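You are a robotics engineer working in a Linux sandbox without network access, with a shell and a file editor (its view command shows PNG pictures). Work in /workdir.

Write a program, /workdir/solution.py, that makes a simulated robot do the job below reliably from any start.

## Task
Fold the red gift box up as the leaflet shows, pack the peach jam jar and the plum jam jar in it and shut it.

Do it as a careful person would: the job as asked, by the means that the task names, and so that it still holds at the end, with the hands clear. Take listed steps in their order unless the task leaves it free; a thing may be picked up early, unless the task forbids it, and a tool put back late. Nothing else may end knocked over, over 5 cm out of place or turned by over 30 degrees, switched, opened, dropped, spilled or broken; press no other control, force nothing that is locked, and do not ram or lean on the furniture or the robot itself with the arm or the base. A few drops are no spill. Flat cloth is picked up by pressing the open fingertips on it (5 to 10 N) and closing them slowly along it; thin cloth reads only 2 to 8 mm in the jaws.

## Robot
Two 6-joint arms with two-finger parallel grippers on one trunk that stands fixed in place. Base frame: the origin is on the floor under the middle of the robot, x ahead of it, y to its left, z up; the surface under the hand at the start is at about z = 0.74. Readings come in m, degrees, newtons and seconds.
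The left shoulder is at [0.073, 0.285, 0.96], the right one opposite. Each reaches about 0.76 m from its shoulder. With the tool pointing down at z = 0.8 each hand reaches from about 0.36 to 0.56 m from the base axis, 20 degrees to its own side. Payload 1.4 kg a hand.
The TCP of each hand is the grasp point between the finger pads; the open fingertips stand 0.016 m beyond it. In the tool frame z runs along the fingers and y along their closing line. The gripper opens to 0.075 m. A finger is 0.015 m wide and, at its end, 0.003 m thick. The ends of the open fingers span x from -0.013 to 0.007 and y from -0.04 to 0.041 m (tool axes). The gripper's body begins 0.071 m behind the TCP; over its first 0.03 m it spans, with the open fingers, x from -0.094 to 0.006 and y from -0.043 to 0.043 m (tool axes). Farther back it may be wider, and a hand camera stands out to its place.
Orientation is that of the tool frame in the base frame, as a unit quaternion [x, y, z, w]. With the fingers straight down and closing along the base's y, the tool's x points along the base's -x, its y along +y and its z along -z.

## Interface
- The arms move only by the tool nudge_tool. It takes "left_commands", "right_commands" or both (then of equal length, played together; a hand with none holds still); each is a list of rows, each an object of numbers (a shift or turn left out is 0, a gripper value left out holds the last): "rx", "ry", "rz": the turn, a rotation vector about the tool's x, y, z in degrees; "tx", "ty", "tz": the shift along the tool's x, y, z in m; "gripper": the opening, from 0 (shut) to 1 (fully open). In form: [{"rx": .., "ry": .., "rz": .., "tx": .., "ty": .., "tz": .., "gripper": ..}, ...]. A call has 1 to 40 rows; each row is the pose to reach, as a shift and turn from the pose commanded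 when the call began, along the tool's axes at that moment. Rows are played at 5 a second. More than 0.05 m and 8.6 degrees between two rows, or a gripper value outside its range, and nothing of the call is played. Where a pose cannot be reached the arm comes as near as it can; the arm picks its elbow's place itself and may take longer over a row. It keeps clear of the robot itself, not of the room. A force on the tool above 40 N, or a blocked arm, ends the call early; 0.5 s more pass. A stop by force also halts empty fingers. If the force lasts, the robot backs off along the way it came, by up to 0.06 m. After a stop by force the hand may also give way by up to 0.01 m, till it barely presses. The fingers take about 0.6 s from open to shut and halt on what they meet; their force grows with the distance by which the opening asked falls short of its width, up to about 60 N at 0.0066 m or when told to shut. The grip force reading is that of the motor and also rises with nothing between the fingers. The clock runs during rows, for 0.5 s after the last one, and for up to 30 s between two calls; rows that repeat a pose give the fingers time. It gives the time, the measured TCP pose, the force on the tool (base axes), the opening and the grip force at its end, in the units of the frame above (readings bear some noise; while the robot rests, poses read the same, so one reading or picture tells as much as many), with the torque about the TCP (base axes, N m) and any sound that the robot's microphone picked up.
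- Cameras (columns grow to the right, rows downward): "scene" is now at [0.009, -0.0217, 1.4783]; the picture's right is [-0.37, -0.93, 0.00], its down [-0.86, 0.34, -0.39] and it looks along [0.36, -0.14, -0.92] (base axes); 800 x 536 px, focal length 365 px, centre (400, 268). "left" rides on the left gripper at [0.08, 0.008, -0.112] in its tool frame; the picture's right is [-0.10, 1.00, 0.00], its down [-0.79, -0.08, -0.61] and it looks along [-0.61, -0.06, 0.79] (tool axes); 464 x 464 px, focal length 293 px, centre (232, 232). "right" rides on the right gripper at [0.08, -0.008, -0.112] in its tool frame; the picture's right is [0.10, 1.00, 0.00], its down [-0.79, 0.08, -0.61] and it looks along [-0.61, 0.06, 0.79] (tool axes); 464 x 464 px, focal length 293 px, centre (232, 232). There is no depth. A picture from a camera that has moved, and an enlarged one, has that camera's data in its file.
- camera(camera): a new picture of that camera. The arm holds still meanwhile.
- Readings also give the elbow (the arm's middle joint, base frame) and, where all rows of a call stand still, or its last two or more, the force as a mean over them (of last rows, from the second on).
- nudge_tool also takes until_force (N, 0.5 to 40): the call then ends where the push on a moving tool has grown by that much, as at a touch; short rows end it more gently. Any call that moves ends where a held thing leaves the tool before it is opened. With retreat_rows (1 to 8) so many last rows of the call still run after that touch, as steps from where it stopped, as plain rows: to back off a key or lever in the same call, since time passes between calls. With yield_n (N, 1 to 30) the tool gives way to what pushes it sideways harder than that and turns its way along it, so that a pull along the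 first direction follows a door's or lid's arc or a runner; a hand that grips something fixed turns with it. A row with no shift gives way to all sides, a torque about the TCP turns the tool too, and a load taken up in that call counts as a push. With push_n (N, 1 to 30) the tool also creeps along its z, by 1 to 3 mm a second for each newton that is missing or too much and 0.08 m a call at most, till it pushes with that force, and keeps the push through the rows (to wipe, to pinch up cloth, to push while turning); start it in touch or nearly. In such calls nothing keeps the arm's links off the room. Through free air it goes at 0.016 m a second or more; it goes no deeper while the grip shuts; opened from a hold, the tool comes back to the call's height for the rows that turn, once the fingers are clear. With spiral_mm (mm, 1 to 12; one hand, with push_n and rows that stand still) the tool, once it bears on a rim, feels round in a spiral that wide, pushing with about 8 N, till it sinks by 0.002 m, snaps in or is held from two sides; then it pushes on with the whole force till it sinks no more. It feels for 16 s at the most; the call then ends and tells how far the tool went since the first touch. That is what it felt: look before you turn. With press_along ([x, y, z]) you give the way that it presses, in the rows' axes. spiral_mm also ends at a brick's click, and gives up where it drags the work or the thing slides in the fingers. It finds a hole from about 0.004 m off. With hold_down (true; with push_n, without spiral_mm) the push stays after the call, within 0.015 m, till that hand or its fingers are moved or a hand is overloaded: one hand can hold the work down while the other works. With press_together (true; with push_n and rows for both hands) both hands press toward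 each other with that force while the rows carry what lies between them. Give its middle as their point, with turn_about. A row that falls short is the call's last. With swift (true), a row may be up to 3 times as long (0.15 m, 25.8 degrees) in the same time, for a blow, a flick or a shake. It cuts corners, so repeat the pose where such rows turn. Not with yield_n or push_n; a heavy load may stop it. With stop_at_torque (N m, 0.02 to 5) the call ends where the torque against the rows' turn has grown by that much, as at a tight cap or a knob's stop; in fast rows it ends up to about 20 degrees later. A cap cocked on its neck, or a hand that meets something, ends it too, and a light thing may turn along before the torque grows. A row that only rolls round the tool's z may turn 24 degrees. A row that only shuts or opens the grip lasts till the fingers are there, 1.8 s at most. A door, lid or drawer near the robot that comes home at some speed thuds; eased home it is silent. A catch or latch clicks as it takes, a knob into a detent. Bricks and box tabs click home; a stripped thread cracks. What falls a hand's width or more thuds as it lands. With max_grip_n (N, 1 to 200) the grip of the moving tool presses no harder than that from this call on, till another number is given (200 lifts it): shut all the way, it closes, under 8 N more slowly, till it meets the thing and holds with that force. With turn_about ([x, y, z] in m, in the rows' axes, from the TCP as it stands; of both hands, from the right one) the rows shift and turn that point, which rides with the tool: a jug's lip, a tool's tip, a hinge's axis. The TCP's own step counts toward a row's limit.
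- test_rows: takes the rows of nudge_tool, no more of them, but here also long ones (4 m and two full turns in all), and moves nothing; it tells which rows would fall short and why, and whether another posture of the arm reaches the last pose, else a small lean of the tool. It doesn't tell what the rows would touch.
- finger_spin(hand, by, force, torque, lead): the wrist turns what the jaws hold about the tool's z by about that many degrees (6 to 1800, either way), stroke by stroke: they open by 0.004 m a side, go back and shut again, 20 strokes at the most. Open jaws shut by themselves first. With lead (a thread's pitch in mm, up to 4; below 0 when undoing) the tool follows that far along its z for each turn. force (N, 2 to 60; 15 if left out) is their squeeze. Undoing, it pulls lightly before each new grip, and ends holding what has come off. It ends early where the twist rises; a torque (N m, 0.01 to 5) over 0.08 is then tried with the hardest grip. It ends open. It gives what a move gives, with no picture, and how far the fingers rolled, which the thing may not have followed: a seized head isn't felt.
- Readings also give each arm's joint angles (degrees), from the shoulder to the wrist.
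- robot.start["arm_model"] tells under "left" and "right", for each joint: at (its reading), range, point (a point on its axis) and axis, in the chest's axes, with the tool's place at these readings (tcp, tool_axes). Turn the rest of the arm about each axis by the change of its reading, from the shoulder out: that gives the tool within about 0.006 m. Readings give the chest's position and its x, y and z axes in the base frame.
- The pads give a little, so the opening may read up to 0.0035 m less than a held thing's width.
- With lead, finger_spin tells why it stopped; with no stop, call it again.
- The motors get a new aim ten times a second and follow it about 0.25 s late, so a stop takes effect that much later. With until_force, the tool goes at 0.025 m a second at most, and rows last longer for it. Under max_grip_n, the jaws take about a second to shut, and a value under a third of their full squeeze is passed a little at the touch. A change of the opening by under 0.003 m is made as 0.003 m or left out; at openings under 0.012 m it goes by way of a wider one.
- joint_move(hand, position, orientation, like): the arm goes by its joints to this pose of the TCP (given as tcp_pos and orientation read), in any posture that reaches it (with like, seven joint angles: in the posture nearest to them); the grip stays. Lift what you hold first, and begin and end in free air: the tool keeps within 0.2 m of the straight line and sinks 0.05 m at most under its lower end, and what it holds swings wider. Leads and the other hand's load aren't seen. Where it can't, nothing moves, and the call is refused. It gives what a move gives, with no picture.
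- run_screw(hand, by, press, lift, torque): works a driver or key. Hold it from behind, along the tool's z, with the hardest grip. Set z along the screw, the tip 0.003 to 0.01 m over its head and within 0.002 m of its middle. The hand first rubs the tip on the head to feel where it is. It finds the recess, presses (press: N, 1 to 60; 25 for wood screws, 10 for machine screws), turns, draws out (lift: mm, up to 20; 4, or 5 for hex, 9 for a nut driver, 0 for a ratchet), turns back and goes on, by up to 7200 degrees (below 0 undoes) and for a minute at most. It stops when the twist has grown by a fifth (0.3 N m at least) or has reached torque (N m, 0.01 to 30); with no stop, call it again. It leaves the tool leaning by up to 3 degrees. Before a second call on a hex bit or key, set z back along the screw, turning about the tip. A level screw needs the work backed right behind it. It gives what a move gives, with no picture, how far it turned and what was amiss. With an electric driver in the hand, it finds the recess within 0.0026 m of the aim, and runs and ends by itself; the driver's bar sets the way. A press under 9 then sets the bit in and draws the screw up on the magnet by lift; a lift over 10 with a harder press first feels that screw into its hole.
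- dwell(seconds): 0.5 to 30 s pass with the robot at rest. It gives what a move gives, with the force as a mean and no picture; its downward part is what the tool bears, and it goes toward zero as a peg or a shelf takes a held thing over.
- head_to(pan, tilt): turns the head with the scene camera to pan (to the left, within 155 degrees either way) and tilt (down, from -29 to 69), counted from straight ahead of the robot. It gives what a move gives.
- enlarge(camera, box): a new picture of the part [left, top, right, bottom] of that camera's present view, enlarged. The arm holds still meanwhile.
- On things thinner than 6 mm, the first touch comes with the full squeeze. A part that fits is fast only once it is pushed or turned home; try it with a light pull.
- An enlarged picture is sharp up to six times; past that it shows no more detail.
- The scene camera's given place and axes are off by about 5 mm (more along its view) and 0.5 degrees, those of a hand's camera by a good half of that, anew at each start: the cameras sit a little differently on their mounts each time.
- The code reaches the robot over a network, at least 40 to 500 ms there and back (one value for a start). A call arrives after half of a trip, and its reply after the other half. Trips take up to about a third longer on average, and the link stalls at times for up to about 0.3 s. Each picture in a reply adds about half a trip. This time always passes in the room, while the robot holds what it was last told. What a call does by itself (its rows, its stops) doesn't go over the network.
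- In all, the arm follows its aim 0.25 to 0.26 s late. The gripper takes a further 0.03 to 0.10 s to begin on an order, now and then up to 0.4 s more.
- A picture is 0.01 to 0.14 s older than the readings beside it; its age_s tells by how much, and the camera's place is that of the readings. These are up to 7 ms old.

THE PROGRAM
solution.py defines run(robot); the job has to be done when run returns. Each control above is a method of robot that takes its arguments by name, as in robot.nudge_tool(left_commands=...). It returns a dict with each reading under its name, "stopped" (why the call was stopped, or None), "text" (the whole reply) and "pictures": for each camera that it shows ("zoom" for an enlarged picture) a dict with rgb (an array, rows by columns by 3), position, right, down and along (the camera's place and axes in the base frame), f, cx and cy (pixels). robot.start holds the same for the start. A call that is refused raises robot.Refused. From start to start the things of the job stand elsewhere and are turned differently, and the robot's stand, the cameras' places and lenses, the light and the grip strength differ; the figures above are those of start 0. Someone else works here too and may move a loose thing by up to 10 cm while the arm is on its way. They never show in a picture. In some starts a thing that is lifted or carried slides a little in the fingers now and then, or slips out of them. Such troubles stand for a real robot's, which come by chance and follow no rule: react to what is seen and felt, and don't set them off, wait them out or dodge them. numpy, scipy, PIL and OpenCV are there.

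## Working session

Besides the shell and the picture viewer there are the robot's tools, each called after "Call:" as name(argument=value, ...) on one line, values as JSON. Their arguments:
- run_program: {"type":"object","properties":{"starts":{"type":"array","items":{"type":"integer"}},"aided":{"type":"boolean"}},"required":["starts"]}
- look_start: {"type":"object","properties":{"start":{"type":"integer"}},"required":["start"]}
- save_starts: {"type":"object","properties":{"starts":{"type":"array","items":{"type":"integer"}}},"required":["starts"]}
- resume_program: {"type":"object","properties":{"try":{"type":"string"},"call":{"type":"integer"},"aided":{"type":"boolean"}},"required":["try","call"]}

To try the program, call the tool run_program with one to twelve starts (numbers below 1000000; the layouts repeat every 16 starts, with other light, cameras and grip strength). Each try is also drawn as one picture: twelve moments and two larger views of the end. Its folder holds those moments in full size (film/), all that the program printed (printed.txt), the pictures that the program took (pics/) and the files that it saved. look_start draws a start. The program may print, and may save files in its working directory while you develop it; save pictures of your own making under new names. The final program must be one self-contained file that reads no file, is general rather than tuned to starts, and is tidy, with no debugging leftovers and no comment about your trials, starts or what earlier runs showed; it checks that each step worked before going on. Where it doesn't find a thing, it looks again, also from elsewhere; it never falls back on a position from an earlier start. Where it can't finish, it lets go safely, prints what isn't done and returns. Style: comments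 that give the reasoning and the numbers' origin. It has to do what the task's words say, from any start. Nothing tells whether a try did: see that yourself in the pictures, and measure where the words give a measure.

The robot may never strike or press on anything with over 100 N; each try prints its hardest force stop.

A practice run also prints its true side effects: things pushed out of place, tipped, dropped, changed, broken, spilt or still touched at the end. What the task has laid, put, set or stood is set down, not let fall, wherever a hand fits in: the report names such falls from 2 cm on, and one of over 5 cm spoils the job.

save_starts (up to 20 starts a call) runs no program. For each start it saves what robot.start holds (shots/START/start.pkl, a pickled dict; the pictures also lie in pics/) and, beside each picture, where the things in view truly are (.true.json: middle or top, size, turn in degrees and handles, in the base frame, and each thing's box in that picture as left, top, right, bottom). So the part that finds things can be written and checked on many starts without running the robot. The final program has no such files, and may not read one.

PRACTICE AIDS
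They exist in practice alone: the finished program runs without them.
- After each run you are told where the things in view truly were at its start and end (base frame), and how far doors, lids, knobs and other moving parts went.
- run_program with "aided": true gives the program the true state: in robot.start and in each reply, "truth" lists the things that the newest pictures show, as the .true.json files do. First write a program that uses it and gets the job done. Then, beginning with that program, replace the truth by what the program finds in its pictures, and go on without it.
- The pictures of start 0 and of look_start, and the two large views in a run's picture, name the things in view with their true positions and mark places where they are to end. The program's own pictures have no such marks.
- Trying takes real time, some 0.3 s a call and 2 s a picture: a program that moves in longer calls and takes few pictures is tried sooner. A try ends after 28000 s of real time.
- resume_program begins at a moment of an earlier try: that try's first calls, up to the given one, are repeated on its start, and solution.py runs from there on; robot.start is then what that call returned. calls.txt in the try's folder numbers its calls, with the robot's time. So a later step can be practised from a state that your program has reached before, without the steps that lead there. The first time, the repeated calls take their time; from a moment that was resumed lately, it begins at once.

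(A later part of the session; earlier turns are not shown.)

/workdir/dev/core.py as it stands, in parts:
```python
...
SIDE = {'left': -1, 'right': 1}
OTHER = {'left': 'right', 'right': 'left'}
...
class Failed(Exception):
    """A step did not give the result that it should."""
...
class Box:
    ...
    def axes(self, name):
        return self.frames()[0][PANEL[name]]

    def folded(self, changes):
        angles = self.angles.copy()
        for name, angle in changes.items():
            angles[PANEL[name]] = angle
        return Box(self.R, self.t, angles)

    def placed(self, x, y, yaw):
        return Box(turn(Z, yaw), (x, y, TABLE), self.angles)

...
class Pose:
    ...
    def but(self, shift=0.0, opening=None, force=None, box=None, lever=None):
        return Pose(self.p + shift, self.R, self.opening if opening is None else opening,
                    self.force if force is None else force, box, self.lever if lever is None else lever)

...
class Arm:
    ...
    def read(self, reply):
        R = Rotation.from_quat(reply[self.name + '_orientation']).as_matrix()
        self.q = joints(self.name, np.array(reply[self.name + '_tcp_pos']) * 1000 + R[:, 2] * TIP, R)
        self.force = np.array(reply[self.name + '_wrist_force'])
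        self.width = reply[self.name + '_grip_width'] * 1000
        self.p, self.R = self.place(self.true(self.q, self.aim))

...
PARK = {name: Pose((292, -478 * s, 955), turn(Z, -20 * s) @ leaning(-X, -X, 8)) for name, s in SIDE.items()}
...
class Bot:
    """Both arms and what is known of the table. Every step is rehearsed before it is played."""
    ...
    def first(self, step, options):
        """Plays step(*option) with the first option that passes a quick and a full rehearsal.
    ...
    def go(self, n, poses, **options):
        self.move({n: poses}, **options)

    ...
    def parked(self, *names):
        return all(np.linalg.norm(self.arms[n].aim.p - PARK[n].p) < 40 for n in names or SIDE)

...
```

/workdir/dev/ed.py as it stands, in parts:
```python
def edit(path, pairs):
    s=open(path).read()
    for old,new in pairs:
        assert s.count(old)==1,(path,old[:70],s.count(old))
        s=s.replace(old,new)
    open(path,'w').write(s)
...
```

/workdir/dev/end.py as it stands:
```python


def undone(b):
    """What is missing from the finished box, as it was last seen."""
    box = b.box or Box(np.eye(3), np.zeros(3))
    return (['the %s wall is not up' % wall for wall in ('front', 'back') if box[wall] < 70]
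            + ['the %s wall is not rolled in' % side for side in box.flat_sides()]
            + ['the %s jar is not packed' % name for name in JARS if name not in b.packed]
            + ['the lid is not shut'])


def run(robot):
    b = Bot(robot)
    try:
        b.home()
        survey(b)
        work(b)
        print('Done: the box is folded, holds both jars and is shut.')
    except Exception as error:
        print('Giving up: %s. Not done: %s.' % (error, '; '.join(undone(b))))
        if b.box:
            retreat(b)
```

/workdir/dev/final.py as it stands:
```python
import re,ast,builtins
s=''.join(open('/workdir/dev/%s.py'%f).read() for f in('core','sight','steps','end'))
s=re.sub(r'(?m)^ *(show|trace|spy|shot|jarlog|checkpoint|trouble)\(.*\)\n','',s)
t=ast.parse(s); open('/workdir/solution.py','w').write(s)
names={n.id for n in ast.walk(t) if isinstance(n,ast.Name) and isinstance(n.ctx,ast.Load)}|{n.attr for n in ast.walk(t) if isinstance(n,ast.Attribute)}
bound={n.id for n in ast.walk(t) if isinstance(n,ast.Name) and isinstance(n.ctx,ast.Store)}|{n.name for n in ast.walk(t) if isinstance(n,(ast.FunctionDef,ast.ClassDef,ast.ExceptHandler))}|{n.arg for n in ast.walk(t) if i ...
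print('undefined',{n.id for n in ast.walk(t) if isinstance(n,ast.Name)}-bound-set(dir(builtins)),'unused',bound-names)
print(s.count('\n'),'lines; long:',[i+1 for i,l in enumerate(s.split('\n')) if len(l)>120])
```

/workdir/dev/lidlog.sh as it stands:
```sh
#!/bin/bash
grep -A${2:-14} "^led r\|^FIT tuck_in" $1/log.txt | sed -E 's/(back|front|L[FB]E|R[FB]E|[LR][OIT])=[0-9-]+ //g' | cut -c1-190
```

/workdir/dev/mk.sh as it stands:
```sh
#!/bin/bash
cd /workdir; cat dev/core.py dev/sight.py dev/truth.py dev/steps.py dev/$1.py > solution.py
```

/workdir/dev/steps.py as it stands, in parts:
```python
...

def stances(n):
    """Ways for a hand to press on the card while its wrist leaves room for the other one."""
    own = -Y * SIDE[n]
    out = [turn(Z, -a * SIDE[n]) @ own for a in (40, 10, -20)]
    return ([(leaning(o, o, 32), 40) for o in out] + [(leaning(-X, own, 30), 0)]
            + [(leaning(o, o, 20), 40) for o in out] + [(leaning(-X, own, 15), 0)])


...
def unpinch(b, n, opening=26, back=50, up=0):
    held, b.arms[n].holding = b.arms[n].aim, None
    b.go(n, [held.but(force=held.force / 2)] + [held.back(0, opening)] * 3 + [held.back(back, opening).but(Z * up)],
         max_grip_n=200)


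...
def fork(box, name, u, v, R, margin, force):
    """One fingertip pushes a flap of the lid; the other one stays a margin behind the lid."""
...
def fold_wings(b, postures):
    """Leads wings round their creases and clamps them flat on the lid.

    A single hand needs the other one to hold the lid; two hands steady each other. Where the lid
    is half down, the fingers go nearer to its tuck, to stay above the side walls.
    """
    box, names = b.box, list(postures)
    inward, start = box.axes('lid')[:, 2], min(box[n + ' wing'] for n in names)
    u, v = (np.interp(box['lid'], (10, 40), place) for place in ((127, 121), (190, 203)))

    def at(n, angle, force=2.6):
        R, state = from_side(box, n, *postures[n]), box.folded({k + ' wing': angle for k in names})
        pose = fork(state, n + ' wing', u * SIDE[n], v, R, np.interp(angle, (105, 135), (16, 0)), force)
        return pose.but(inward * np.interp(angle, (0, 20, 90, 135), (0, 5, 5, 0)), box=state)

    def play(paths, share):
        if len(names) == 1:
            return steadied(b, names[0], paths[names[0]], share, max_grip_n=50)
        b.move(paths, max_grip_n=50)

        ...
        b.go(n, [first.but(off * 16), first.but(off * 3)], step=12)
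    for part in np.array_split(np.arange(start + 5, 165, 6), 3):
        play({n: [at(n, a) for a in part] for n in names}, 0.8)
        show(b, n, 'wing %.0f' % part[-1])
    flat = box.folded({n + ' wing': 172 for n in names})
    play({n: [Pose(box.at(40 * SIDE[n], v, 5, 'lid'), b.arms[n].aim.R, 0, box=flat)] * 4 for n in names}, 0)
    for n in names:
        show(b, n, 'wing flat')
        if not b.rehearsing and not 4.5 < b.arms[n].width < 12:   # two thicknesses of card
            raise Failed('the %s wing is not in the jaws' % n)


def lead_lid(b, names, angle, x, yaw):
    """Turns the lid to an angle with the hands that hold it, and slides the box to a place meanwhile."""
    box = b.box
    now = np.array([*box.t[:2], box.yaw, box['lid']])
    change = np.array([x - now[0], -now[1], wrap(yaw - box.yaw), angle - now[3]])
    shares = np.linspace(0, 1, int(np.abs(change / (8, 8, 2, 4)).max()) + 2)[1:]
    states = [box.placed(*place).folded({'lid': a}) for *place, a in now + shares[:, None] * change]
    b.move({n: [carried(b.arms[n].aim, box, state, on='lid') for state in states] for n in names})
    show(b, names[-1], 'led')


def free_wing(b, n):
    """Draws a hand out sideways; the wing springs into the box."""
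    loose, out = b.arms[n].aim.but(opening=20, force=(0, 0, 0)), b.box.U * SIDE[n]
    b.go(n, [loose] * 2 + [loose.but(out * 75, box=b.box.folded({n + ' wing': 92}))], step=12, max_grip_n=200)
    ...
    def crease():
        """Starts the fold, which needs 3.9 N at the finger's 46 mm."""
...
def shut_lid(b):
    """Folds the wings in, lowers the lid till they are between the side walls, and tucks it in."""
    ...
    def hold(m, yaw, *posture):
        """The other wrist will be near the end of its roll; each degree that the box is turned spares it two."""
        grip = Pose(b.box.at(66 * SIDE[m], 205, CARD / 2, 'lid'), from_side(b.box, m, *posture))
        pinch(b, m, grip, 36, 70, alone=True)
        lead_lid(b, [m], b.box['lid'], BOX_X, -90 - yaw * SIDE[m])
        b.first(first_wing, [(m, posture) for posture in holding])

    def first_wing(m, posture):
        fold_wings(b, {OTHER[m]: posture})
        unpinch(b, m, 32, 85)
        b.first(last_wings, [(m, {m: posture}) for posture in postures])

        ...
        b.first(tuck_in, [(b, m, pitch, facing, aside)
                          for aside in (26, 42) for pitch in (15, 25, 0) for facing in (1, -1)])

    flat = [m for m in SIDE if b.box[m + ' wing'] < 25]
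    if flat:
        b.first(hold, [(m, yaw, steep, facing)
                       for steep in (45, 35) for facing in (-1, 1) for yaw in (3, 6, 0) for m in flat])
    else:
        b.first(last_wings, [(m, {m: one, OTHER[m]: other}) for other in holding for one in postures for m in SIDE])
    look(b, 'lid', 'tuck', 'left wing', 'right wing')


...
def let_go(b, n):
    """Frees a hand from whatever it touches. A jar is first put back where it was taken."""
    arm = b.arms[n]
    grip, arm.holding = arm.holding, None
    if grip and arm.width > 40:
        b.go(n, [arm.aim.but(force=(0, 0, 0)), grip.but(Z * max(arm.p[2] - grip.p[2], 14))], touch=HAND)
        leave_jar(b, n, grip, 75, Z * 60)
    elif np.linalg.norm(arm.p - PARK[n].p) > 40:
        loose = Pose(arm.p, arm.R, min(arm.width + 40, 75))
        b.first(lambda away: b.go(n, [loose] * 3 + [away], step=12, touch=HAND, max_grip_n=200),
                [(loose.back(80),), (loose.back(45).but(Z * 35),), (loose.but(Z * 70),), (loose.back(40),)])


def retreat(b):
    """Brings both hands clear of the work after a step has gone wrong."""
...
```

Call:
run_program(starts=[429], aided=true)

```text
start 429: the program ran to its end; ended at 829 s after 380 calls; force stops 0; side effects: none; picture: runs/076_start429/film.png
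truly, at the start (base frame, m): red gift box middle [0.393, 0.063, 0.741], turned -83.0 degrees; peach jam jar middle [0.379, 0.373, 0.761], turned 123.0 degrees; red gift box inside top [0.397, 0.064, 0.743], turned -83.0 degrees; plum jam jar middle [0.475, -0.242, 0.761], turned 105.0 degrees; red gift box right front ear middle [0.318, -0.062, 0.741], turned to -0.0 degrees (shut 90.0, open 0.0); red gift box right wall top middle [0.412, -0.101, 0.741], turned to 0.0 degrees (shut 90.0, open 0.0); red gift box right outer wall middle [0.408, -0.064, 0.741], turned to -0.0 degrees (shut 90.0, open 0.0); red gift box right inner wall middle [0.416, -0.137, 0.741], turned to 0.0 degrees (shut 90.0, open 0.0); red gift box front wall middle [0.303, 0.053, 0.741], turned to 0.0 degrees (shut 90.0, open 0.0); red gift box right back ear middle [0.495, -0.041, 0.741], turned to 0.0 degrees (shut 90.0, open 0.0); red gift box left wall top middle [0.374, 0.227, 0.741], turned to 0.0 degrees (shut 90.0, open 0.0); red gift box left inner wall middle [0.37, 0.263, 0.741], turned to 0.0 degrees (shut 90.0, open 0.0); red gift box left front ear middle [0.291, 0.167, 0.741], turned to -0.0 degrees (shut 90.0, open 0.0); red gift box left outer wall middle [0.378, 0.19, 0.741], turned to -0.0 degrees (shut 90.0, open 0.0); red gift box left back ear middle [0.468, 0.188, 0.741], turned to 0.0 degrees (shut 90.0, open 0.0); red gift box back wall middle [0.483, 0.074, 0.741], turned to -0.0 degrees (shut 90.0, open 0.0)
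truly, at the end (base frame, m): red gift box middle [0.439, -0.002, 0.741], turned -88.0 degrees; plum jam jar middle [0.428, -0.035, 0.764], turned 105.0 degrees; red gift box right wall top middle [0.442, -0.092, 0.81], turned to 89.6 degrees (shut 90.0, open 0.0); red gift box left wall top middle [0.437, 0.088, 0.81], turned to 89.3 degrees (shut 90.0, open 0.0); red gift box right front ear middle [0.41, -0.093, 0.774], turned to 89.5 degrees (shut 90.0, open 0.0); red gift box left front ear middle [0.405, 0.087, 0.774], turned to 89.5 degrees (shut 90.0, open 0.0)
truly, parts that move: red gift box right front ear turns from 90 (shut) to 0 (open) degrees: -0 at the start, -75.7 to 165.7 on the way, 89.5 at the end; red gift box right wall top turns from 90 (shut) to 0 (open) degrees: 0 at the start, 0 to 99.3 on the way, 89.6 at the end; red gift box right outer wall turns from 90 (shut) to 0 (open) degrees: -0 at the start, -1 to 90.4 on the way, 89.6 at the end; red gift box right inner wall turns from 90 (shut) to 0 (open) degrees: 0 at the start, 0 to 111.5 on the way, 89.8 at the end; red gift box front wall turns from 90 (shut) to 0 (open) degrees: 0 at the start, 0 to 160.6 on the way, 89.2 at the end; red gift box right back ear turns from 90 (shut) to 0 (open) degrees: 0 at the start, 0 to 172 on the way, 89.5 at the end; red gift box left wall top turns from 90 (shut) to 0 (open) degrees: 0 at the start, 0 to 99.5 on the way, 89.3 at the end; red gift box left inner wall turns from 90 (shut) to 0 (open) degrees: 0 at the start, 0 to 107.5 on the way, 90.1 at the end
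calibrate
shift jar peach left
shift jar plum right
begin folding
begin folding
begin folding
begin folding
slide
calibrate
turn front ear left
turn front ear left
turn front ear right
turn front ear right
raise back ear right
raise back ear left
raise walls
pack jar peach left
pack jar plum right
shut lid
```

```bash
cd /workdir; cp dev/old/final_v4.py solution.py; grep -A60 "== shut_lid" runs/076_start429/log.txt | sed -E 's/(back|front|L[FB]E|R[FB]E|[LR][OIT])=[0-9-]+ //g' | cut -c1-200; ls runs/076_start429/pics | grep png | tail -24 | tr '\n' ' '
```

```text
== shut_lid call 328 t735 cpu49 [410.   9.] -91 | jars {} {'peach': -33, 'plum': 31}
FIT shut_lid.hold ['left', 3, 45, -1] 
see confirm 38 0.68 [1.7 0.6] 0.1 {'LI': 10, 'RT': -10, 'LT': -10, 'RI': 10}
pinched l t745 tip [-66.4  55.8 152.1] err [-0.4  0.5  2.1] F [-0.3 -0.7  1.3] w2.3/55 | | box [ 1. -2.] 0 0
led l t746 tip [-68.7  59.7 152.1] err [-2.7  4.5  2.1] F [-1.1  3.2  0.9] w2.3/55 | | box [-2.  4.] -2 0
FIT shut_lid.first_wing ['left', [30, -1]] 
wing 53 r t755 tip [110.3  39.3 131.7] err [-2.3 -4.  -3.1] F [1.7 2.9 0.2] w49.4/0 | LW=2 RW=61 | box [1. 3.] -2 0
PIC 338 LW=2 RW=61
wing 107 r t758 tip [ 71.   39.9 134.5] err [-2.   0.9 -0.3] F [ 2.2  1.3 -0.4] w60.4/0 | RW=108 | box [0. 2.] -2 0
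PIC 341 RW=108
wing 161 r t761 tip [ 41.5  47.  134.1] err [ 0.9 -0.9 -0.8] F [ 0.8 -1.2 -0.7] w17.9/0 | RW=161 | box [0. 0.] -1 0
PIC 344 RW=161
wing flat r t763 tip [ 41.7  50.6 134.4] err [ 1.7 -1.3 -0.6] F [ 1.6 -0.4  0.6] w8.0/55 | RW=172 | box [ 1. -1.] -2 0
PIC 347 RW=172
FIT shut_lid.last_wings ['left', {'left': (20, 1)}] 
wing 53 l t777 tip [-108.9   37.8  133.1] err [ 3.4 -5.4 -1.8] F [-0.9  1.6  0. ] w49.4/0 | LW=64 RW=172 | box [-2. -1.] -2 0
PIC 353 LW=64 RW=172
wing 107 l t780 tip [-69.2  39.  138.4] err [ 3.3 -0.2  3.6] F [-1.7 -0.  -0.6] w58.9/0 | LW=108 RW=172 | box [-2. -1.] -2 0
PIC 356 LW=108 RW=172
wing 161 l t784 tip [-40.8  47.3 134.9] err [-0.1 -0.6 -0. ] F [-1.5  0.1 -0.2] w17.9/1 | LW=161 RW=172 | box [-1. -2.] -2 0
PIC 359 LW=161 RW=172
wing flat l t785 tip [-41.4  50.2 134.9] err [-1.4 -1.7 -0. ] F [-1.9 -1.2  0.7] w8.0/33 | LW=172 RW=172 | box [-2. -3.] -2 0
PIC 362 LW=172 RW=172
led r t789 tip [ 41.7   1.5 111.2] err [ 1.7 -4.3 -0.2] F [ 2.6 -1.3  2. ] w8.0/55 | LW=172 lid=45 RW=172 | box [ 2. -6.] -2 0
FIT tuck_in ['.', 'left', 15, 1, 26] 
wing free l t792 tip [-112.7    5.3  110.1] err [ 2.3 -0.5 -1.3] F [-0.1 -0.4 -0.8] w19.8/0 | LW=100 lid=45 RW=172 | box [ 1. -3.] -3 0
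tuck 41 l t799 tip [-27.4 -50.2 153.2] err [-1.4 -4.5 -3.4] F [-0.3  0.   4.6] w47.1/0 | LW=100 lid=45 RW=172 tuck=49 | box [-1. -3.] -2 1
tuck stop l t802 tip [-28.1 -14.6 112.5] err [-2.1 -5.6 -4.4] F [-0.6 -5.4  0.1] w57.4/2 | LW=100 lid=43 RW=172 tuck=115 | box [-1. -1.] -4 1
forked l t805 tip [-27.7 -12.9 102.8] err [-1.7  1.   4.7] F [ 0.1 -2.3  3.2] w57.0/3 | LW=100 lid=49 RW=172 tuck=113 | box [ 1. -0.] -5 0
wing free r t808 tip [113.4   1.  103.8] err [-1.6 -1.3 -3.1] F [-0.1 -1.9 -1.4] w19.8/0 | LW=100 lid=50 RW=103 tuck=112 | box [2. 1.] -5 0
  TEXT ['stopped in row 6 (left hand): the held thing left the tool; the commanded pose is now the measured one']
tuck in l t811 tip [-27.3 -22.3  90.1] err [-1.3  2.3 -1.8] F [-0.6 -0.7  0.7] w44.5/3 | LW=100 lid=66 RW=103 tuck=111 | box [2. 3.] -5 0
upright l t813 tip [-26.5 -27.2  97.5] err [-0.5  1.6  0. ] F [-0.5  0.7  1.4] w47.5/0 | LW=100 lid=66 RW=103 tuck=105 | box [2. 2.] -5 0
pressed l t818 tip [-28.4 -48.   66. ] err [-2.4  5.4 -1.6] F [0.  0.8 9.3] w66.5/1 | LW=100 lid=91 RW=103 tuck=88 | box [ 1. -6.] -1 0
left l t819 tip [-28.1 -51.7  96. ] err [-2.1  1.7 -1.6] F [ 0.9  0.9 -0.5] w66.5/0 | LW=100 lid=91 RW=103 tuck=88 | box [ 1. -6.] -1 0
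see look 39 0.76 [2.2 0.7] 0.0 {'RT': -9, 'RFE': 6, 'LFE': 3, 'LT': -10}
== done call 380 t827 cpu56 [436.  -0.] -89 lid=91 tuck=90 LW=105 RW=105 | jars {} {'peach': -33, 'plum': 31}
355_right.png 358_zoom.png 361_zoom.png 365_zoom.png 366_scene.png 368_zoom.png 375_zoom.png 376_right.png 378_zoom.png 379_right.png 381_zoom.png 382_right.png 384_zoom.png 385_right.png 391_zoom.png 392_left.png 394_zoom.png 395_left.png 397_zoom.png 398_left.png 400_zoom.png 401_left.png 419_zoom.png 420_scene.png 
```

View /workdir/pics/m.png

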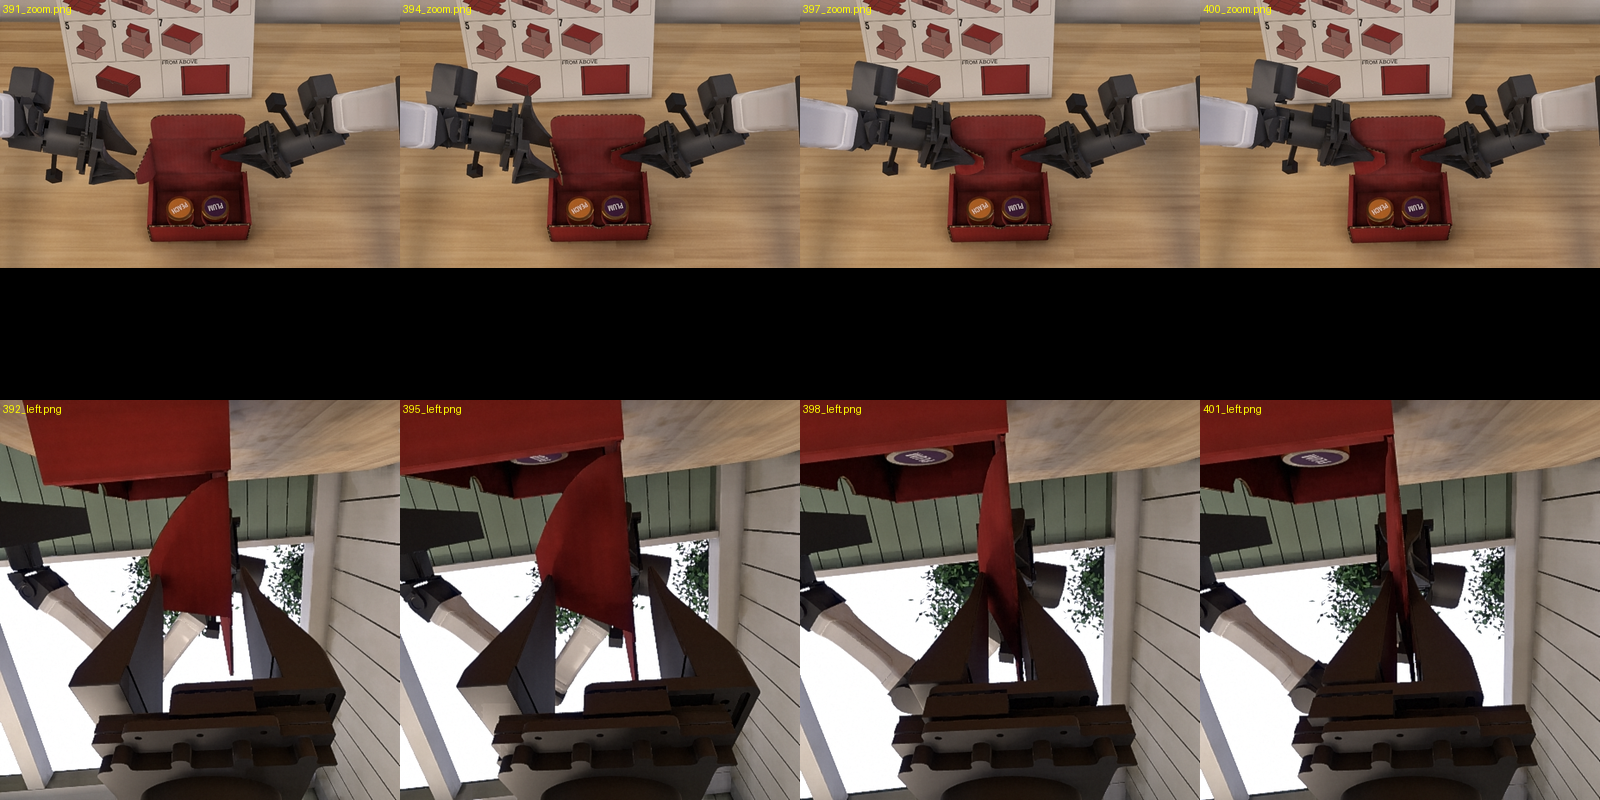

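```bash
cd /workdir; grep -n "def but" -A8 dev/core.py; grep -n "    def go" -A12 dev/core.py; grep -n "    def move" -A32 dev/core.py; grep -n "creased" dev/core.py; grep -n "wing" dev/core.py | head; cat dev/dry.py | head -70; cat dev/mc.py | head -60
```

```text
324:    def but(self, shift=0.0, opening=None, force=None, box=None, lever=None):
325-        return Pose(self.p + shift, self.R, self.opening if opening is None else opening,
326-                    self.force if force is None else force, box, self.lever if lever is None else lever)
327-
328-    def back(self, by, opening=None):
329-        return self.but(-self.R[:, 2] * by, opening, (0, 0, 0))
330-
331-    def towards(self, other, f):
332-        return Pose(self.p + (other.p - self.p) * f, self.R @ spin(rotvec(self.R.T @ other.R) * f),
638:    def go(self, n, poses, **options):
639-        self.move({n: poses}, **options)
640-
641-    def travel(self, n, goal):
642-        """Takes a free hand through the air, over whatever is in the way."""
643-        arm, out = self.arms[n], -Y * SIDE[n]
644-        if self.rehearsing == 'quick':
645-            arm.aim, arm.command = goal, arm.solve(goal)[1]
646-            return self.go(n, [goal], touch=NOTHING)
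647-        here = arm.aim.but(force=(0, 0, 0))
648-
649-        def ways(end):
650-            return [[], [end.but(Z * 40)], [end.back(40)], [end.but(out * 90 + Z * 35)], [end.but(out * 120 + Z * 10)]]
589:    def move(self, paths, step=20, deg=6, touch=BLADES, **options):
590-        """Plays a list of poses for each hand named in paths, in step with each other.
591-
592-        A row lasts 0.2 s, so step and deg set the speed, and a repeated pose is a pause.
593-        """
594-        if self.rehearsing:
595-            step, deg = (40, 15) if touch else (25, 12)
596-        rows = {n: self.arms[n].rows(poses, step, deg) for n, poses in paths.items()}
597-        count = max(len(r) for r in rows.values())
598-        rows = {n: r + r[-1:] * (count - len(r)) for n, r in rows.items()}
599-        state = {n: (a.aim, a.angles(a.aim), a.command, 0) for n, a in self.arms.items()}
600-        box = self.box
601-        for i in range(count):
602-            for n in rows:
603-                state[n] = rows[n][i]
604-                box = state[n][0].box or box
605-            self.check(state, rows, box, touch)
606-        for n in rows if self.rehearsing and not touch else ():
607-            self.check_way(n, rows[n])
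608-        for i in range(0, count, 40):   # the most rows of a call
609-            part = {n: r[i:i + 40] for n, r in rows.items()}
610-            orders = {} if self.rehearsing else {n + '_commands': self.arms[n].encode(r) for n, r in part.items()}
611-            for n, r in part.items():
612-                arm = self.arms[n]
613-                arm.aim, arm.command = r[-1][0].but(), r[-1][2]
614-                arm.p, arm.R, arm.width = arm.aim.p, arm.aim.R, max(arm.aim.opening, CARD)
615-            if not orders:
616-                continue
617-            self.note(self.robot.nudge_tool(**orders, **options))
618-            stopped, text = self.reply['stopped'], self.reply['text']
619-            if stopped or 'out of reach' in text:
620-                for n in SIDE if stopped else part:
621-                    self.arms[n].settle()
11:wings and tuck folded, lid shut. The ears are creased before the back wall is raised, since that
496:        self.creased = False    # whether the lid's tuck has been folded to its stop
11:wings and tuck folded, lid shut. The ears are creased before the back wall is raised, since that
112:    wing = [(82, 127.2), (91, 128.3), (100, 131.5), (108.5, 136.8), (121, 147), (131.5, 160),
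127:                ('wing', 'lid', 82, wing)):
466:    def swing(self, poses):
654:        self.first(lambda via: self.go(n, arm.swing([*via, goal]), step=48, deg=8.3, touch=NOTHING),
import sys,pickle,json,os,collections,traceback,time,numpy as np
src=open('/workdir/solution.py').read(); os.makedirs(f'/tmp/d{os.getpid()}'); os.chdir(f'/tmp/d{os.getpid()}'); G={}; exec(compile(src,'/workdir/solution.py','exec'),G); G['DRY']=True
N=os.environ['ST']=sys.argv[1] if len(sys.argv)==2 else '2'
st=pickle.load(open(f'/workdir/shots/{N}/start.pkl','rb')); st['truth']=list({t['name']:t for f in('scene','left','right') for t in json.load(open(f'/workdir/shots/{N}/pics/000_{f}.true.json'))['things']}.values())
if len(sys.argv)>2:
    x,y,a=map(float,sys.argv[1:4]); st['truth'][0].update(centre=[x/1000,y/1000,.741],yaw=a); st['truth']=[t for t in st['truth'] if 'jar' not in t['name']]
class R:
    start=st; rows=0; calls=0
    def nudge_tool(s,**kw):
        for k,v in kw.items():
            if k.endswith('commands'):
                A=np.array([[0]*6]+[[r[c] for c in('tx','ty','tz','rx','ry','rz')] for r in v]); Rt=G['Rotation'].from_rotvec(A[:,3:],degrees=True)
                d=np.linalg.norm(np.diff(A[:,:3],axis=0),axis=1).max(); a=np.degrees((Rt[:-1].inv()*Rt[1:]).magnitude()).max()
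                if d>.05 or a>8.6: print('ROW TOO LONG',d,a)
        R.rows+=len(v) if isinstance(v,list) else max(len(x) for x in kw.values() if isinstance(x,list)); R.calls+=1
def note(s,r):
    s.clicks+=2
    for a in s.arms.values(): a.width=7 if a.width==3 else a.width
G['Bot'].note=note
g=G; Rp=R
st['text']=''; R.Refused=KeyError; R.joint_move=lambda s,**k:None
def survey(b):
    b.box=g['true_state'](); b.room=float(os.environ.get('ROOM',[590,780,720,620,720,760,625,670,750,600,740,710,770,720,690,680][int(N)%16]))
    b.jars={k.split()[0]:g['gauged'](t) for k,t in g['TRUE'].items() if 'jar' in k}
G['survey']=survey; G['look']=lambda b,*a:None; G['confirm']=lambda b:None; G['find_jars']=lambda b,n:None; G['jarlog']=lambda *a:None
G['hand_view']=lambda b,n:(None,None); G['spot_jar']=lambda v,n,p,f:(p,1)
src_cal=G['calibrate']
class V:
    def search(s,*a): return None
def fakefit(*a): return None,None,np.zeros(1)
G['hand_view']=lambda b,n:(V(),None); G['fit']=fakefit
def shot(b,n,*a): b.arms[n].shots.append(0); G['log']('   no shot ok [] '+n); os.environ.get('SH') and G['log']('shot',n,b.arms[n].command.round(0),b.arms[n].aim.p.round(0))
G['shot']=shot
_tj=G['take_jar']
def take_jar(b,n,name,Rr,h):
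    m=b.rehearsing; old=G['JAR_RADIUS']; _go=b.go
    def go(n,poses,**o):
        _go(n,poses,**o)
        if o.get('max_grip_n')==30: b.arms[n].width=54
    b.go=go
    try: return _tj(b,n,name,Rr,h)
    finally: del b.go
G['take_jar']=take_jar
_pj=G['pack_jar']
def pack_jar(b,name,n): _pj(b,name,n); b.packed[name]=31*G['SIDE'][n]
G['pack_jar']=pack_jar
def trouble(b,w,e): raise e
G['trouble']=trouble

if os.environ.get('WHY'):
    old=G['Bot'].check
    def chk(b,state,moving,box,touch):
        try: old(b,state,moving,box,touch)
        except G['Unfit'] as e:
            fr=[f for f in traceback.extract_stack() if f.filename.endswith('solution.py')]
            if os.environ['WHY'] in [f.name for f in fr]:
                msg=''
                for n in moving:
                    pose,q,cmd,lag=state[n]; c,r=b.arms[n].balls(q,pose.opening); k0=touch
                    if str(e)=='box':
                        d=(box.distance(c)-r)[k0:]; i=d.argmin()+k0; R,t=box.frames(); loc=(c[i]-t[:,None])@R
                        bes=(loc[...,:2]@G['SIDES'][...,:2].transpose(0,2,1)-G['SIDES'][:,None,:,2]).max(2); ab=np.abs(loc[...,2]-1.5)-1.5
                        j=np.hypot(np.maximum(bes,0),np.maximum(ab,0)).argmin()
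                        msg+=' %s ball%d %s d=%.1f %s'%(n,i,(pose.R.T@(c[i]-pose.p)).round(0),d.min(),G['PANELS'][j][0])
                    if str(e)=='joint limit': msg+=' %s %s'%(n,cmd.round(0))
                    if str(e)=='table': i=(c[:,2]-r)[k0:].argmin()+k0; msg+=' ball%d z=%.0f'%(i,c[i,2]-r[i]-740)
                    if str(e)=='wrist load': msg+=' %s'%lag.round(0)
                    if str(e)=='own body': c,r=G['shape'](n,*cmd,pose.opening); dd=(np.hypot(np.maximum(c[:-9,0]-158,0),np.maximum(c[:-9,2]-888,0))-.85*r[:-9]); msg+=' ball%d %s %.0f'%(dd.argmin(),c[dd.argmin()].round(0),dd.min())
                    msg+=' tip %s'%(box.R.T@(pose.p-box.t)).round(0)
                if str(e)=='other arm':
"""Planning test: python3 dev/mc.py <step> <count> [seed]; random arm errors and box places, no physics."""
import sys,pickle,os,collections,traceback,time,numpy as np
src=''.join(open('/workdir/dev/%s.py'%f).read() for f in('core','sight','truth','steps'))
os.makedirs(f'/tmp/d{os.getpid()}'); os.chdir(f'/tmp/d{os.getpid()}'); exec(compile(src,'all.py','exec')); DRY=True
st=pickle.load(open('/workdir/shots/2/start.pkl','rb')); st['text']=''; ERR=pickle.load(open('/workdir/dev/errs.pkl','rb'))
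class Rb:
    start=st; Refused=KeyError
    def nudge_tool(s,**k): pass
    def joint_move(s,**k): pass
def note(s,r):
    s.clicks+=2
    for a in s.arms.values(): a.width=7 if a.width==3 else a.width
Bot.note=note; look=lambda b,*a:None; confirm=lambda b:None
FITS=[]; NO=collections.Counter()
def trace(b,step,option,why):
    if 'travel' in step.__qualname__: return
    if why: NO[step.__name__+':'+why]+=1
    else: FITS.append((step.__name__,[o for o in option if isinstance(o,(str,int,tuple,dict))]))
WHY=collections.Counter(); _check=Bot.check; SPAN={}
def check(b,state,moving,box,touch):
    where=lambda:'/'.join([f.name for f in traceback.extract_stack() if f.filename=='all.py' and f.name not in('first','go','move','<lambda>','steadied','play','work')][-2:])
    try: _check(b,state,moving,box,touch)
    except Unfit as e:
        if os.environ.get('WHY'):
            msg=''
            for n in moving:
                pose,q,cmd,lag=state[n]; c,r=b.arms[n].balls(q,pose.opening)
                if str(e)=='joint limit': msg+=''.join(' %s q%d%s'%(n[0],i+1,'-+'[int(cmd[i]>(LOWEST[i]+HIGHEST[i])/2)]) for i in range(6) if min(cmd[i]-LOWEST[i],HIGHEST[i]-cmd[i])<4)
                if str(e)=='box':
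                    d=(box.distance(c)-r)[touch:]; i=d.argmin()+touch; R,t=box.frames(); loc=(c[i]-t[:,None])@R
                    j=np.hypot(np.maximum(beyond(loc[...,:2]),0),np.maximum(np.abs(loc[...,2]-1.5)-1.5,0)).argmin()
                    if d.min()<3: msg+=' %s %s %s'%(n[0],(pose.R.T@(c[i]-pose.p)).round(0),PANELS[j][0])
            WHY[where(),str(e),msg]+=1
        raise
Bot.check=check
UP={'front':89,'back':90,**{s+' '+k:a for s in SIDE for k,a in (('outer',90),('top',81),('inner',99),('front ear',90),('back ear',90))}}
def make(seed,spread=1.0):
    g=np.random.default_rng(seed); b=Bot(Rb()); keys=list(ERR)
    for n,a in b.arms.items():
        a.adopt(ERROR_MEAN+(ERR[keys[g.integers(len(keys))]][n]-ERROR_MEAN)*1.15*g.choice([-1,1])); a.aim=PARK[n]; a.command=a.solve(PARK[n])[1]; a.p,a.R=a.aim.p,a.aim.R
    b.room=g.choice([590,620,700,760]); j=lambda s,m:np.clip(g.normal()*s*spread,-m*spread,m*spread)
    b.box=Box(turn(Z,-90+j(3,8)),(BOX_X+j(9,22),j(6,15),TABLE)).folded({**UP,'back':89+j(1.5,3),'lid':j(1.5,3)})
    return b,g
if __name__=='__main__':
    what,count=sys.argv[1],int(sys.argv[2]); first=int(sys.argv[3]) if len(sys.argv)>3 else 0; res=collections.Counter(); used=collections.Counter(); t0=time.time()
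    for seed in range(first,first+count):
        b,g=make(seed,float(os.environ.get('S',1))); FITS.clear(); NO.clear(); b.margin=int(os.environ.get('M',0))
        if what=='retry': b.box=b.box.folded({'lid':g.uniform(25,62),'tuck':g.uniform(30,65),'left wing':100,'right wing':103})
        box=b.box
        try: shut_lid(b); res['ok']+=1; used.update(str(f) for f in FITS)
        except Unfit as e: res['unfit']+=1; print(seed,box.t[:2].round(0),round(box.yaw),'lid %.0f'%box['lid'],'played' if FITS else '',dict(NO.most_common(4)))
    print(dict(res),'%.1fs each'%((time.time()-t0)/count)); [print('  ',v,k) for k,v in sorted(used.items())]
    for k,v in WHY.most_common(int(os.environ.get('WHY',0))): print(v,*k)
```

```bash
cd /workdir; export OMP_NUM_THREADS=1; sed -n 37,54p dev/steps.py; sed -n 112,114p dev/core.py; sed -n 490,500p dev/core.py; grep -n "    def first" -A32 dev/core.py
python3 - <<'EOF'
import sys; sys.path.insert(0,'dev'); from ed import *
edit('dev/core.py',[("""        self.creased = False    # whether the lid's tuck has been folded to its stop
""","""        self.creased = False    # whether the lid's tuck has been folded to its stop
        self.slips = Counter()  # how often each hand has lost its wing
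""")])
edit('dev/steps.py',[
("""    is half down, the fingers go nearer to its tuck, to stay above the side walls.
""","""    is half down, the fingers go nearer to its tuck, to stay above the side walls. A hand that has
    lost its wing aims nearer to the crease, since the wing ends some 14 mm beyond the finger.
"""),
("""        pose = fork(state, n + ' wing', u * SIDE[n], v, R, np.interp(angle, (105, 135), (16, 0)), force)
""","""        nearer = 5 * (b.slips[n] % 3)
        margin, lever = np.interp(angle, (105, 135), (16 + nearer, 0)), 1 - nearer / 45
        pose = fork(state, n + ' wing', (u - nearer) * SIDE[n], v, R, margin, force / lever)
"""),
("""two thicknesses of card
            raise Failed('the %s wing is not in the jaws' % n)
""","""two thicknesses of card
            b.slips[n] += 1
            if box['lid'] < 25:
                drop_wings(b)
            raise Failed('the %s wing is not in the jaws' % n)


def drop_wings(b):
    \"\"\"Opens the hands wide in front of the upright lid, so that the wings spring clear of the fingers.

    A wing that still bore on a finger would drag the box along when the hand draws out.
    \"\"\"
    inward = b.box.axes('lid')[:, 2]
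    for n, arm in b.arms.items():
        if not arm.holding and np.linalg.norm(arm.p - PARK[n].p) > 40:
            loose = arm.aim.but(opening=24, force=(0, 0, 0))
            b.go(n, [loose] * 3 + [loose.but(inward * 26, 75)] * 4, step=5, max_grip_n=200)
"""),
("""        unpinch(b, m, 32, 85)
        b.first(last_wings""","""        if b.arms[m].holding:
            unpinch(b, m, 32, 85)
        b.first(last_wings"""),
("""        b.first(last_wings, [(m, {m: one, OTHER[m]: other}) for other in holding for one in postures for m in SIDE])
""","""        # Only like wings balance each other. Else the one that yields more easily is taken first, as a hold.
        in_turn = [(first_wing, m, posture) for posture in holding
                   for m in SIDE if b.box[m + ' wing'] < b.box[OTHER[m] + ' wing'] - 25]
        at_once = [(last_wings, m, {m: one, OTHER[m]: other}) for other in holding for one in postures for m in SIDE]
        b.first(lambda way, *how: way(*how), in_turn + at_once)
""")])
s=open('dev/mc.py').read()
s=s.replace("        box=b.box\n","""        if what=='uneven':
            m=g.choice(list(SIDE)); b.slips[m]=int(g.integers(1,3)); b.box=b.box.placed(*b.box.t[:2],b.box.yaw-2*SIDE[m]).folded({m+' wing':g.uniform(30,55),OTHER[m]+' wing':100})
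        if what=='lose':
            m=g.choice(list(SIDE)); _n=note
            def bad(s,r,m=m):
                _n(s,r)
                if s.arms[m].width==7 and not s.arms[m].holding: s.arms[m].width=2.3
            Bot.note=bad
            try: shut_lid(b)
            except Failed as e: retreat(b); res[str(e)]+=1
            except Unfit as e: res['unfit '+str(e)]+=1
            continue
        box=b.box
""")
open('dev/mc.py','w').write(s)
EOF
timeout 100 python3 dev/mc.py uneven 12; timeout 100 python3 dev/mc.py lose 10
```

```text
def braced(b, n, poses, **options):
    """Moves one hand while the bracing one resists 40 % of its level push.

    The table's friction takes the rest. Without that share the soft bracing arm would give way.
    """
    hold = b.arms[OTHER[n]].aim
    poses = [row[0] for row in b.arms[n].rows(poses, options.pop('step', 12), 7)]
    b.move({n: poses, OTHER[n]: [hold.but(force=hold.force * Z - 0.4 * p.force * (1, 1, 0)) for p in poses]},
           step=48, deg=8.4, **options)


def steadied(b, n, poses, share, **options):
    """Moves one hand while the other one, which has the lid in its grip, keeps with the lid and resists that push."""
    poses = [row[0] for row in b.arms[n].rows(poses, 12, 7)]
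    holds = [carried(b.arms[OTHER[n]].aim, b.box, p.box or b.box, on='lid') for p in poses]
    holds = [hold.but(force=-share * p.force, lever=p.p - hold.p) for hold, p in zip(holds, poses)]
    b.move({n: poses, OTHER[n]: holds}, step=48, deg=8.4, **options)

    wing = [(82, 127.2), (91, 128.3), (100, 131.5), (108.5, 136.8), (121, 147), (131.5, 160),
            (140.6, 173.2), (140.6, 207.2), (82, 228)]
    tuck = [(77.2, 234.3), (77.2, 275), (75.9, 282.4), (70.8, 290), (63.9, 294.8), (55.8, 296.5)]
        self.jars = {}          # the places of those that stand on the table
        self.packed = {}        # the u of those in the box
        self.room = None        # the x of the leaflet's foot
        self.margin = 0         # added to every clearance
        self.rehearsing = None  # or 'quick', which leaves out the ways through the air, or 'full'
        self.clicks = 0         # heard so far; each tab clicks once
        self.creased = False    # whether the lid's tuck has been folded to its stop
        self.unfit = 0          # how many plans in a row have not fitted
        self.alarms = []        # the places that things seemed to have left, since a step last worked
        self.tries, self.failures = Counter(), Counter()

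501:    def first(self, step, options):
502-        """Plays step(*option) with the first option that passes a quick and a full rehearsal.
503-
504-        Options that have failed when they were played come last.
505-        """
506-        why = 'no posture fits'
507-        for i in sorted(range(len(options)), key=lambda i: self.failures[step.__qualname__, i]):
508-            saved = [dict(vars(arm)) for arm in self.arms.values()], self.box, self.jars, self.rehearsing
509-            try:
510-                if self.rehearsing:
511-                    return step(*options[i])
512-                for self.rehearsing in ('quick', 'full'):
513-                    step(*options[i])
514-                    self.restore(*saved)
515-            except Exception as error:
516-                self.restore(*saved)
517-                if not isinstance(error, Unfit):
518-                    raise
519-                why = str(error)
520-                trace(self, step, options[i], why)
521-                continue
522-            trace(self, step, options[i], None)
523-            try:
524-                return step(*options[i])
525-            except (Failed, Unfit):
526-                self.failures[step.__qualname__, i] += 1
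527-                raise
528-        raise Unfit(why)
529-
530-    def restore(self, arms, *knowledge):
531-        for arm, state in zip(self.arms.values(), arms):
532-            vars(arm).update(state)
533-        self.box, self.jars, self.rehearsing = knowledge
{'ok': 12} 2.3s each
   3 ('<lambda>', ['left', (30, -1)])
   1 ('<lambda>', ['left', (35, -1)])
   1 ('<lambda>', ['left', {'left': (40, -1), 'right': (30, -1)}])
   7 ('<lambda>', ['right', (30, -1)])
   2 ('last_wings', ['left', {'left': (20, 1)}])
   1 ('last_wings', ['left', {'left': (30, -1)}])
   1 ('last_wings', ['left', {'left': (40, -1)}])
   3 ('last_wings', ['right', {'right': (20, 1)}])
   2 ('last_wings', ['right', {'right': (30, -1)}])
   2 ('last_wings', ['right', {'right': (40, -1)}])
   5 ('tuck_in', ['left', 15, 1, 26])
   7 ('tuck_in', ['right', 15, 1, 26])
{'the left wing is not in the jaws': 4, 'the right wing is not in the jaws': 6} 2.5s each
```

```bash
cd /workdir; export OMP_NUM_THREADS=1; grep -n "def parked" -B1 -A4 dev/core.py
python3 - <<'EOF'
import sys; sys.path.insert(0,'dev'); from ed import *
edit('dev/steps.py',[
("""def stances(n):""","""def at_work(b, n):
    return np.linalg.norm(b.arms[n].p - PARK[n].p) > 40


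def stances(n):"""),
("        if not arm.holding and np.linalg.norm(arm.p - PARK[n].p) > 40:\n","        if at_work(b, n) and not arm.holding:\n"),
("    elif np.linalg.norm(arm.p - PARK[n].p) > 40:\n","    elif at_work(b, n):\n"),
("""        if len(names) == 1:
            return steadied""","""        if len(names) == 1 and at_work(b, OTHER[names[0]]):
            return steadied"""),
("""    A single hand needs the other one to hold the lid; two hands steady each other. Where the lid
    is half down, the fingers go nearer to its tuck, to stay above the side walls. A hand that has
    lost its wing aims nearer to the crease, since the wing ends some 14 mm beyond the finger.
""","""    For a fresh crease the other hand has to hold the lid; two hands steady each other. Where the lid
    is half down, the fingers go nearer to its tuck, to stay above the side walls. The finger is 45 mm
    from the crease and 14 mm from the wing's end; a hand that has lost its wing aims nearer to the crease.
""")])
EOF
timeout 60 python3 dev/mc.py uneven 6; timeout 40 python3 dev/mc.py lose 4;  timeout 40 python3 dev/mc.py retry 4
python3 dev/final.py; python3 -m py_compile solution.py && echo compiled; python3 -m pyflakes solution.py 2>/dev/null; diff dev/old/final_v4.py solution.py; awk 'length>120' solution.py | wc -l
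```

```text
657-
658:    def parked(self, *names):
659-        return all(np.linalg.norm(self.arms[n].aim.p - PARK[n].p) < 40 for n in names or SIDE)
660-
661-    def park(self, *names):
662-        for n in names or SIDE:
{'ok': 6} 2.1s each
   1 ('<lambda>', ['left', (30, -1)])
   1 ('<lambda>', ['left', (35, -1)])
   4 ('<lambda>', ['right', (30, -1)])
   1 ('last_wings', ['left', {'left': (20, 1)}])
   1 ('last_wings', ['left', {'left': (30, -1)}])
   2 ('last_wings', ['right', {'right': (20, 1)}])
   1 ('last_wings', ['right', {'right': (30, -1)}])
   1 ('last_wings', ['right', {'right': (40, -1)}])
   2 ('tuck_in', ['left', 15, 1, 26])
   4 ('tuck_in', ['right', 15, 1, 26])
{'the left wing is not in the jaws': 2, 'the right wing is not in the jaws': 2} 2.6s each
{'ok': 4} 1.3s each
   3 ('<lambda>', ['left', {'left': (30, -1), 'right': (30, -1)}])
   1 ('<lambda>', ['right', {'right': (30, 1), 'left': (30, -1)}])
   3 ('tuck_in', ['left', 15, 1, 26])
   1 ('tuck_in', ['right', 15, 1, 26])
undefined set() unused {None, '__getitem__', 'run', '_', '__init__'}
1986 lines; long: []
compiled
496a497
>         self.slips = Counter()  # how often each hand has lost its wing
1140a1142,1145
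> def at_work(b, n):
>     return np.linalg.norm(b.arms[n].p - PARK[n].p) > 40
> 
> 
1692,1693c1697,1699
<     A single hand needs the other one to hold the lid; two hands steady each other. Where the lid
<     is half down, the fingers go nearer to its tuck, to stay above the side walls.
---
>     For a fresh crease the other hand has to hold the lid; two hands steady each other. Where the lid
>     is half down, the fingers go nearer to its tuck, to stay above the side walls. The finger is 45 mm
>     from the crease and 14 mm from the wing's end; a hand that has lost its wing aims nearer to the crease.
1701c1707,1709
<         pose = fork(state, n + ' wing', u * SIDE[n], v, R, np.interp(angle, (105, 135), (16, 0)), force)
---
>         nearer = 5 * (b.slips[n] % 3)
>         margin, lever = np.interp(angle, (105, 135), (16 + nearer, 0)), 1 - nearer / 45
>         pose = fork(state, n + ' wing', (u - nearer) * SIDE[n], v, R, margin, force / lever)
1705c1713
<         if len(names) == 1:
---
>         if len(names) == 1 and at_work(b, OTHER[names[0]]):
1718a1727,1729
>             b.slips[n] += 1
>             if box['lid'] < 25:
>                 drop_wings(b)
1721a1733,1744
> def drop_wings(b):
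>     """Opens the hands wide in front of the upright lid, so that the wings spring clear of the fingers.
> 
>     A wing that still bore on a finger would drag the box along when the hand draws out.
>     """
>     inward = b.box.axes('lid')[:, 2]
>     for n, arm in b.arms.items():
>         if at_work(b, n) and not arm.holding:
>             loose = arm.aim.but(opening=24, force=(0, 0, 0))
>             b.go(n, [loose] * 3 + [loose.but(inward * 26, 75)] * 4, step=5, max_grip_n=200)
> 
> 
1821c1844,1845
<         unpinch(b, m, 32, 85)
---
>         if b.arms[m].holding:
>             unpinch(b, m, 32, 85)
1835c1859,1863
<         b.first(last_wings, [(m, {m: one, OTHER[m]: other}) for other in holding for one in postures for m in SIDE])
---
>         # Only like wings balance each other. Else the one that yields more easily is taken first, as a hold.
>         in_turn = [(first_wing, m, posture) for posture in holding
>                    for m in SIDE if b.box[m + ' wing'] < b.box[OTHER[m] + ' wing'] - 25]
>         at_once = [(last_wings, m, {m: one, OTHER[m]: other}) for other in holding for one in postures for m in SIDE]
>         b.first(lambda way, *how: way(*how), in_turn + at_once)
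1853c1881
<     elif np.linalg.norm(arm.p - PARK[n].p) > 40:
---
>     elif at_work(b, n):
0
```

```bash
cd /workdir; export OMP_NUM_THREADS=1
python3 - <<'EOF'
import sys; sys.path.insert(0,'dev'); from ed import *
edit('dev/steps.py',[
("""def at_work(b, n):
    return np.linalg.norm(b.arms[n].p - PARK[n].p) > 40


def stances(n):""","""def stances(n):"""),
("        if at_work(b, n) and not arm.holding:\n","        if not b.parked(n) and not arm.holding:\n"),
("    elif at_work(b, n):\n","    elif np.linalg.norm(arm.p - PARK[n].p) > 40:\n"),
("and at_work(b, OTHER[names[0]]):","and not b.parked(OTHER[names[0]]):")])
EOF
timeout 30 python3 dev/mc.py uneven 3; timeout 30 python3 dev/mc.py lose 3; timeout 30 python3 dev/mc.py lid 3
python3 dev/final.py; python3 -m py_compile solution.py && echo compiled; cp solution.py dev/old/final_v5.py; mkdir -p dev/old/v5; cp dev/core.py dev/sight.py dev/steps.py dev/end.py dev/old/v5/; diff dev/old/final_v4.py solution.py | grep -c '^[<>]'
```

```text
{'ok': 3} 2.2s each
   1 ('<lambda>', ['left', (30, -1)])
   1 ('<lambda>', ['left', (35, -1)])
   1 ('<lambda>', ['right', (30, -1)])
   1 ('last_wings', ['left', {'left': (20, 1)}])
   1 ('last_wings', ['left', {'left': (30, -1)}])
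   1 ('last_wings', ['right', {'right': (20, 1)}])
   2 ('tuck_in', ['left', 15, 1, 26])
   1 ('tuck_in', ['right', 15, 1, 26])
{'the left wing is not in the jaws': 2, 'the right wing is not in the jaws': 1} 2.9s each
{'ok': 3} 3.5s each
   3 ('first_wing', ['left', (30, -1)])
   3 ('hold', ['left', 3, 45, -1])
   2 ('last_wings', ['left', {'left': (20, 1)}])
   1 ('last_wings', ['left', {'left': (40, -1)}])
   3 ('tuck_in', ['left', 15, 1, 26])
undefined set() unused {None, '__init__', 'run', '_', '__getitem__'}
1982 lines; long: []
compiled
36
```

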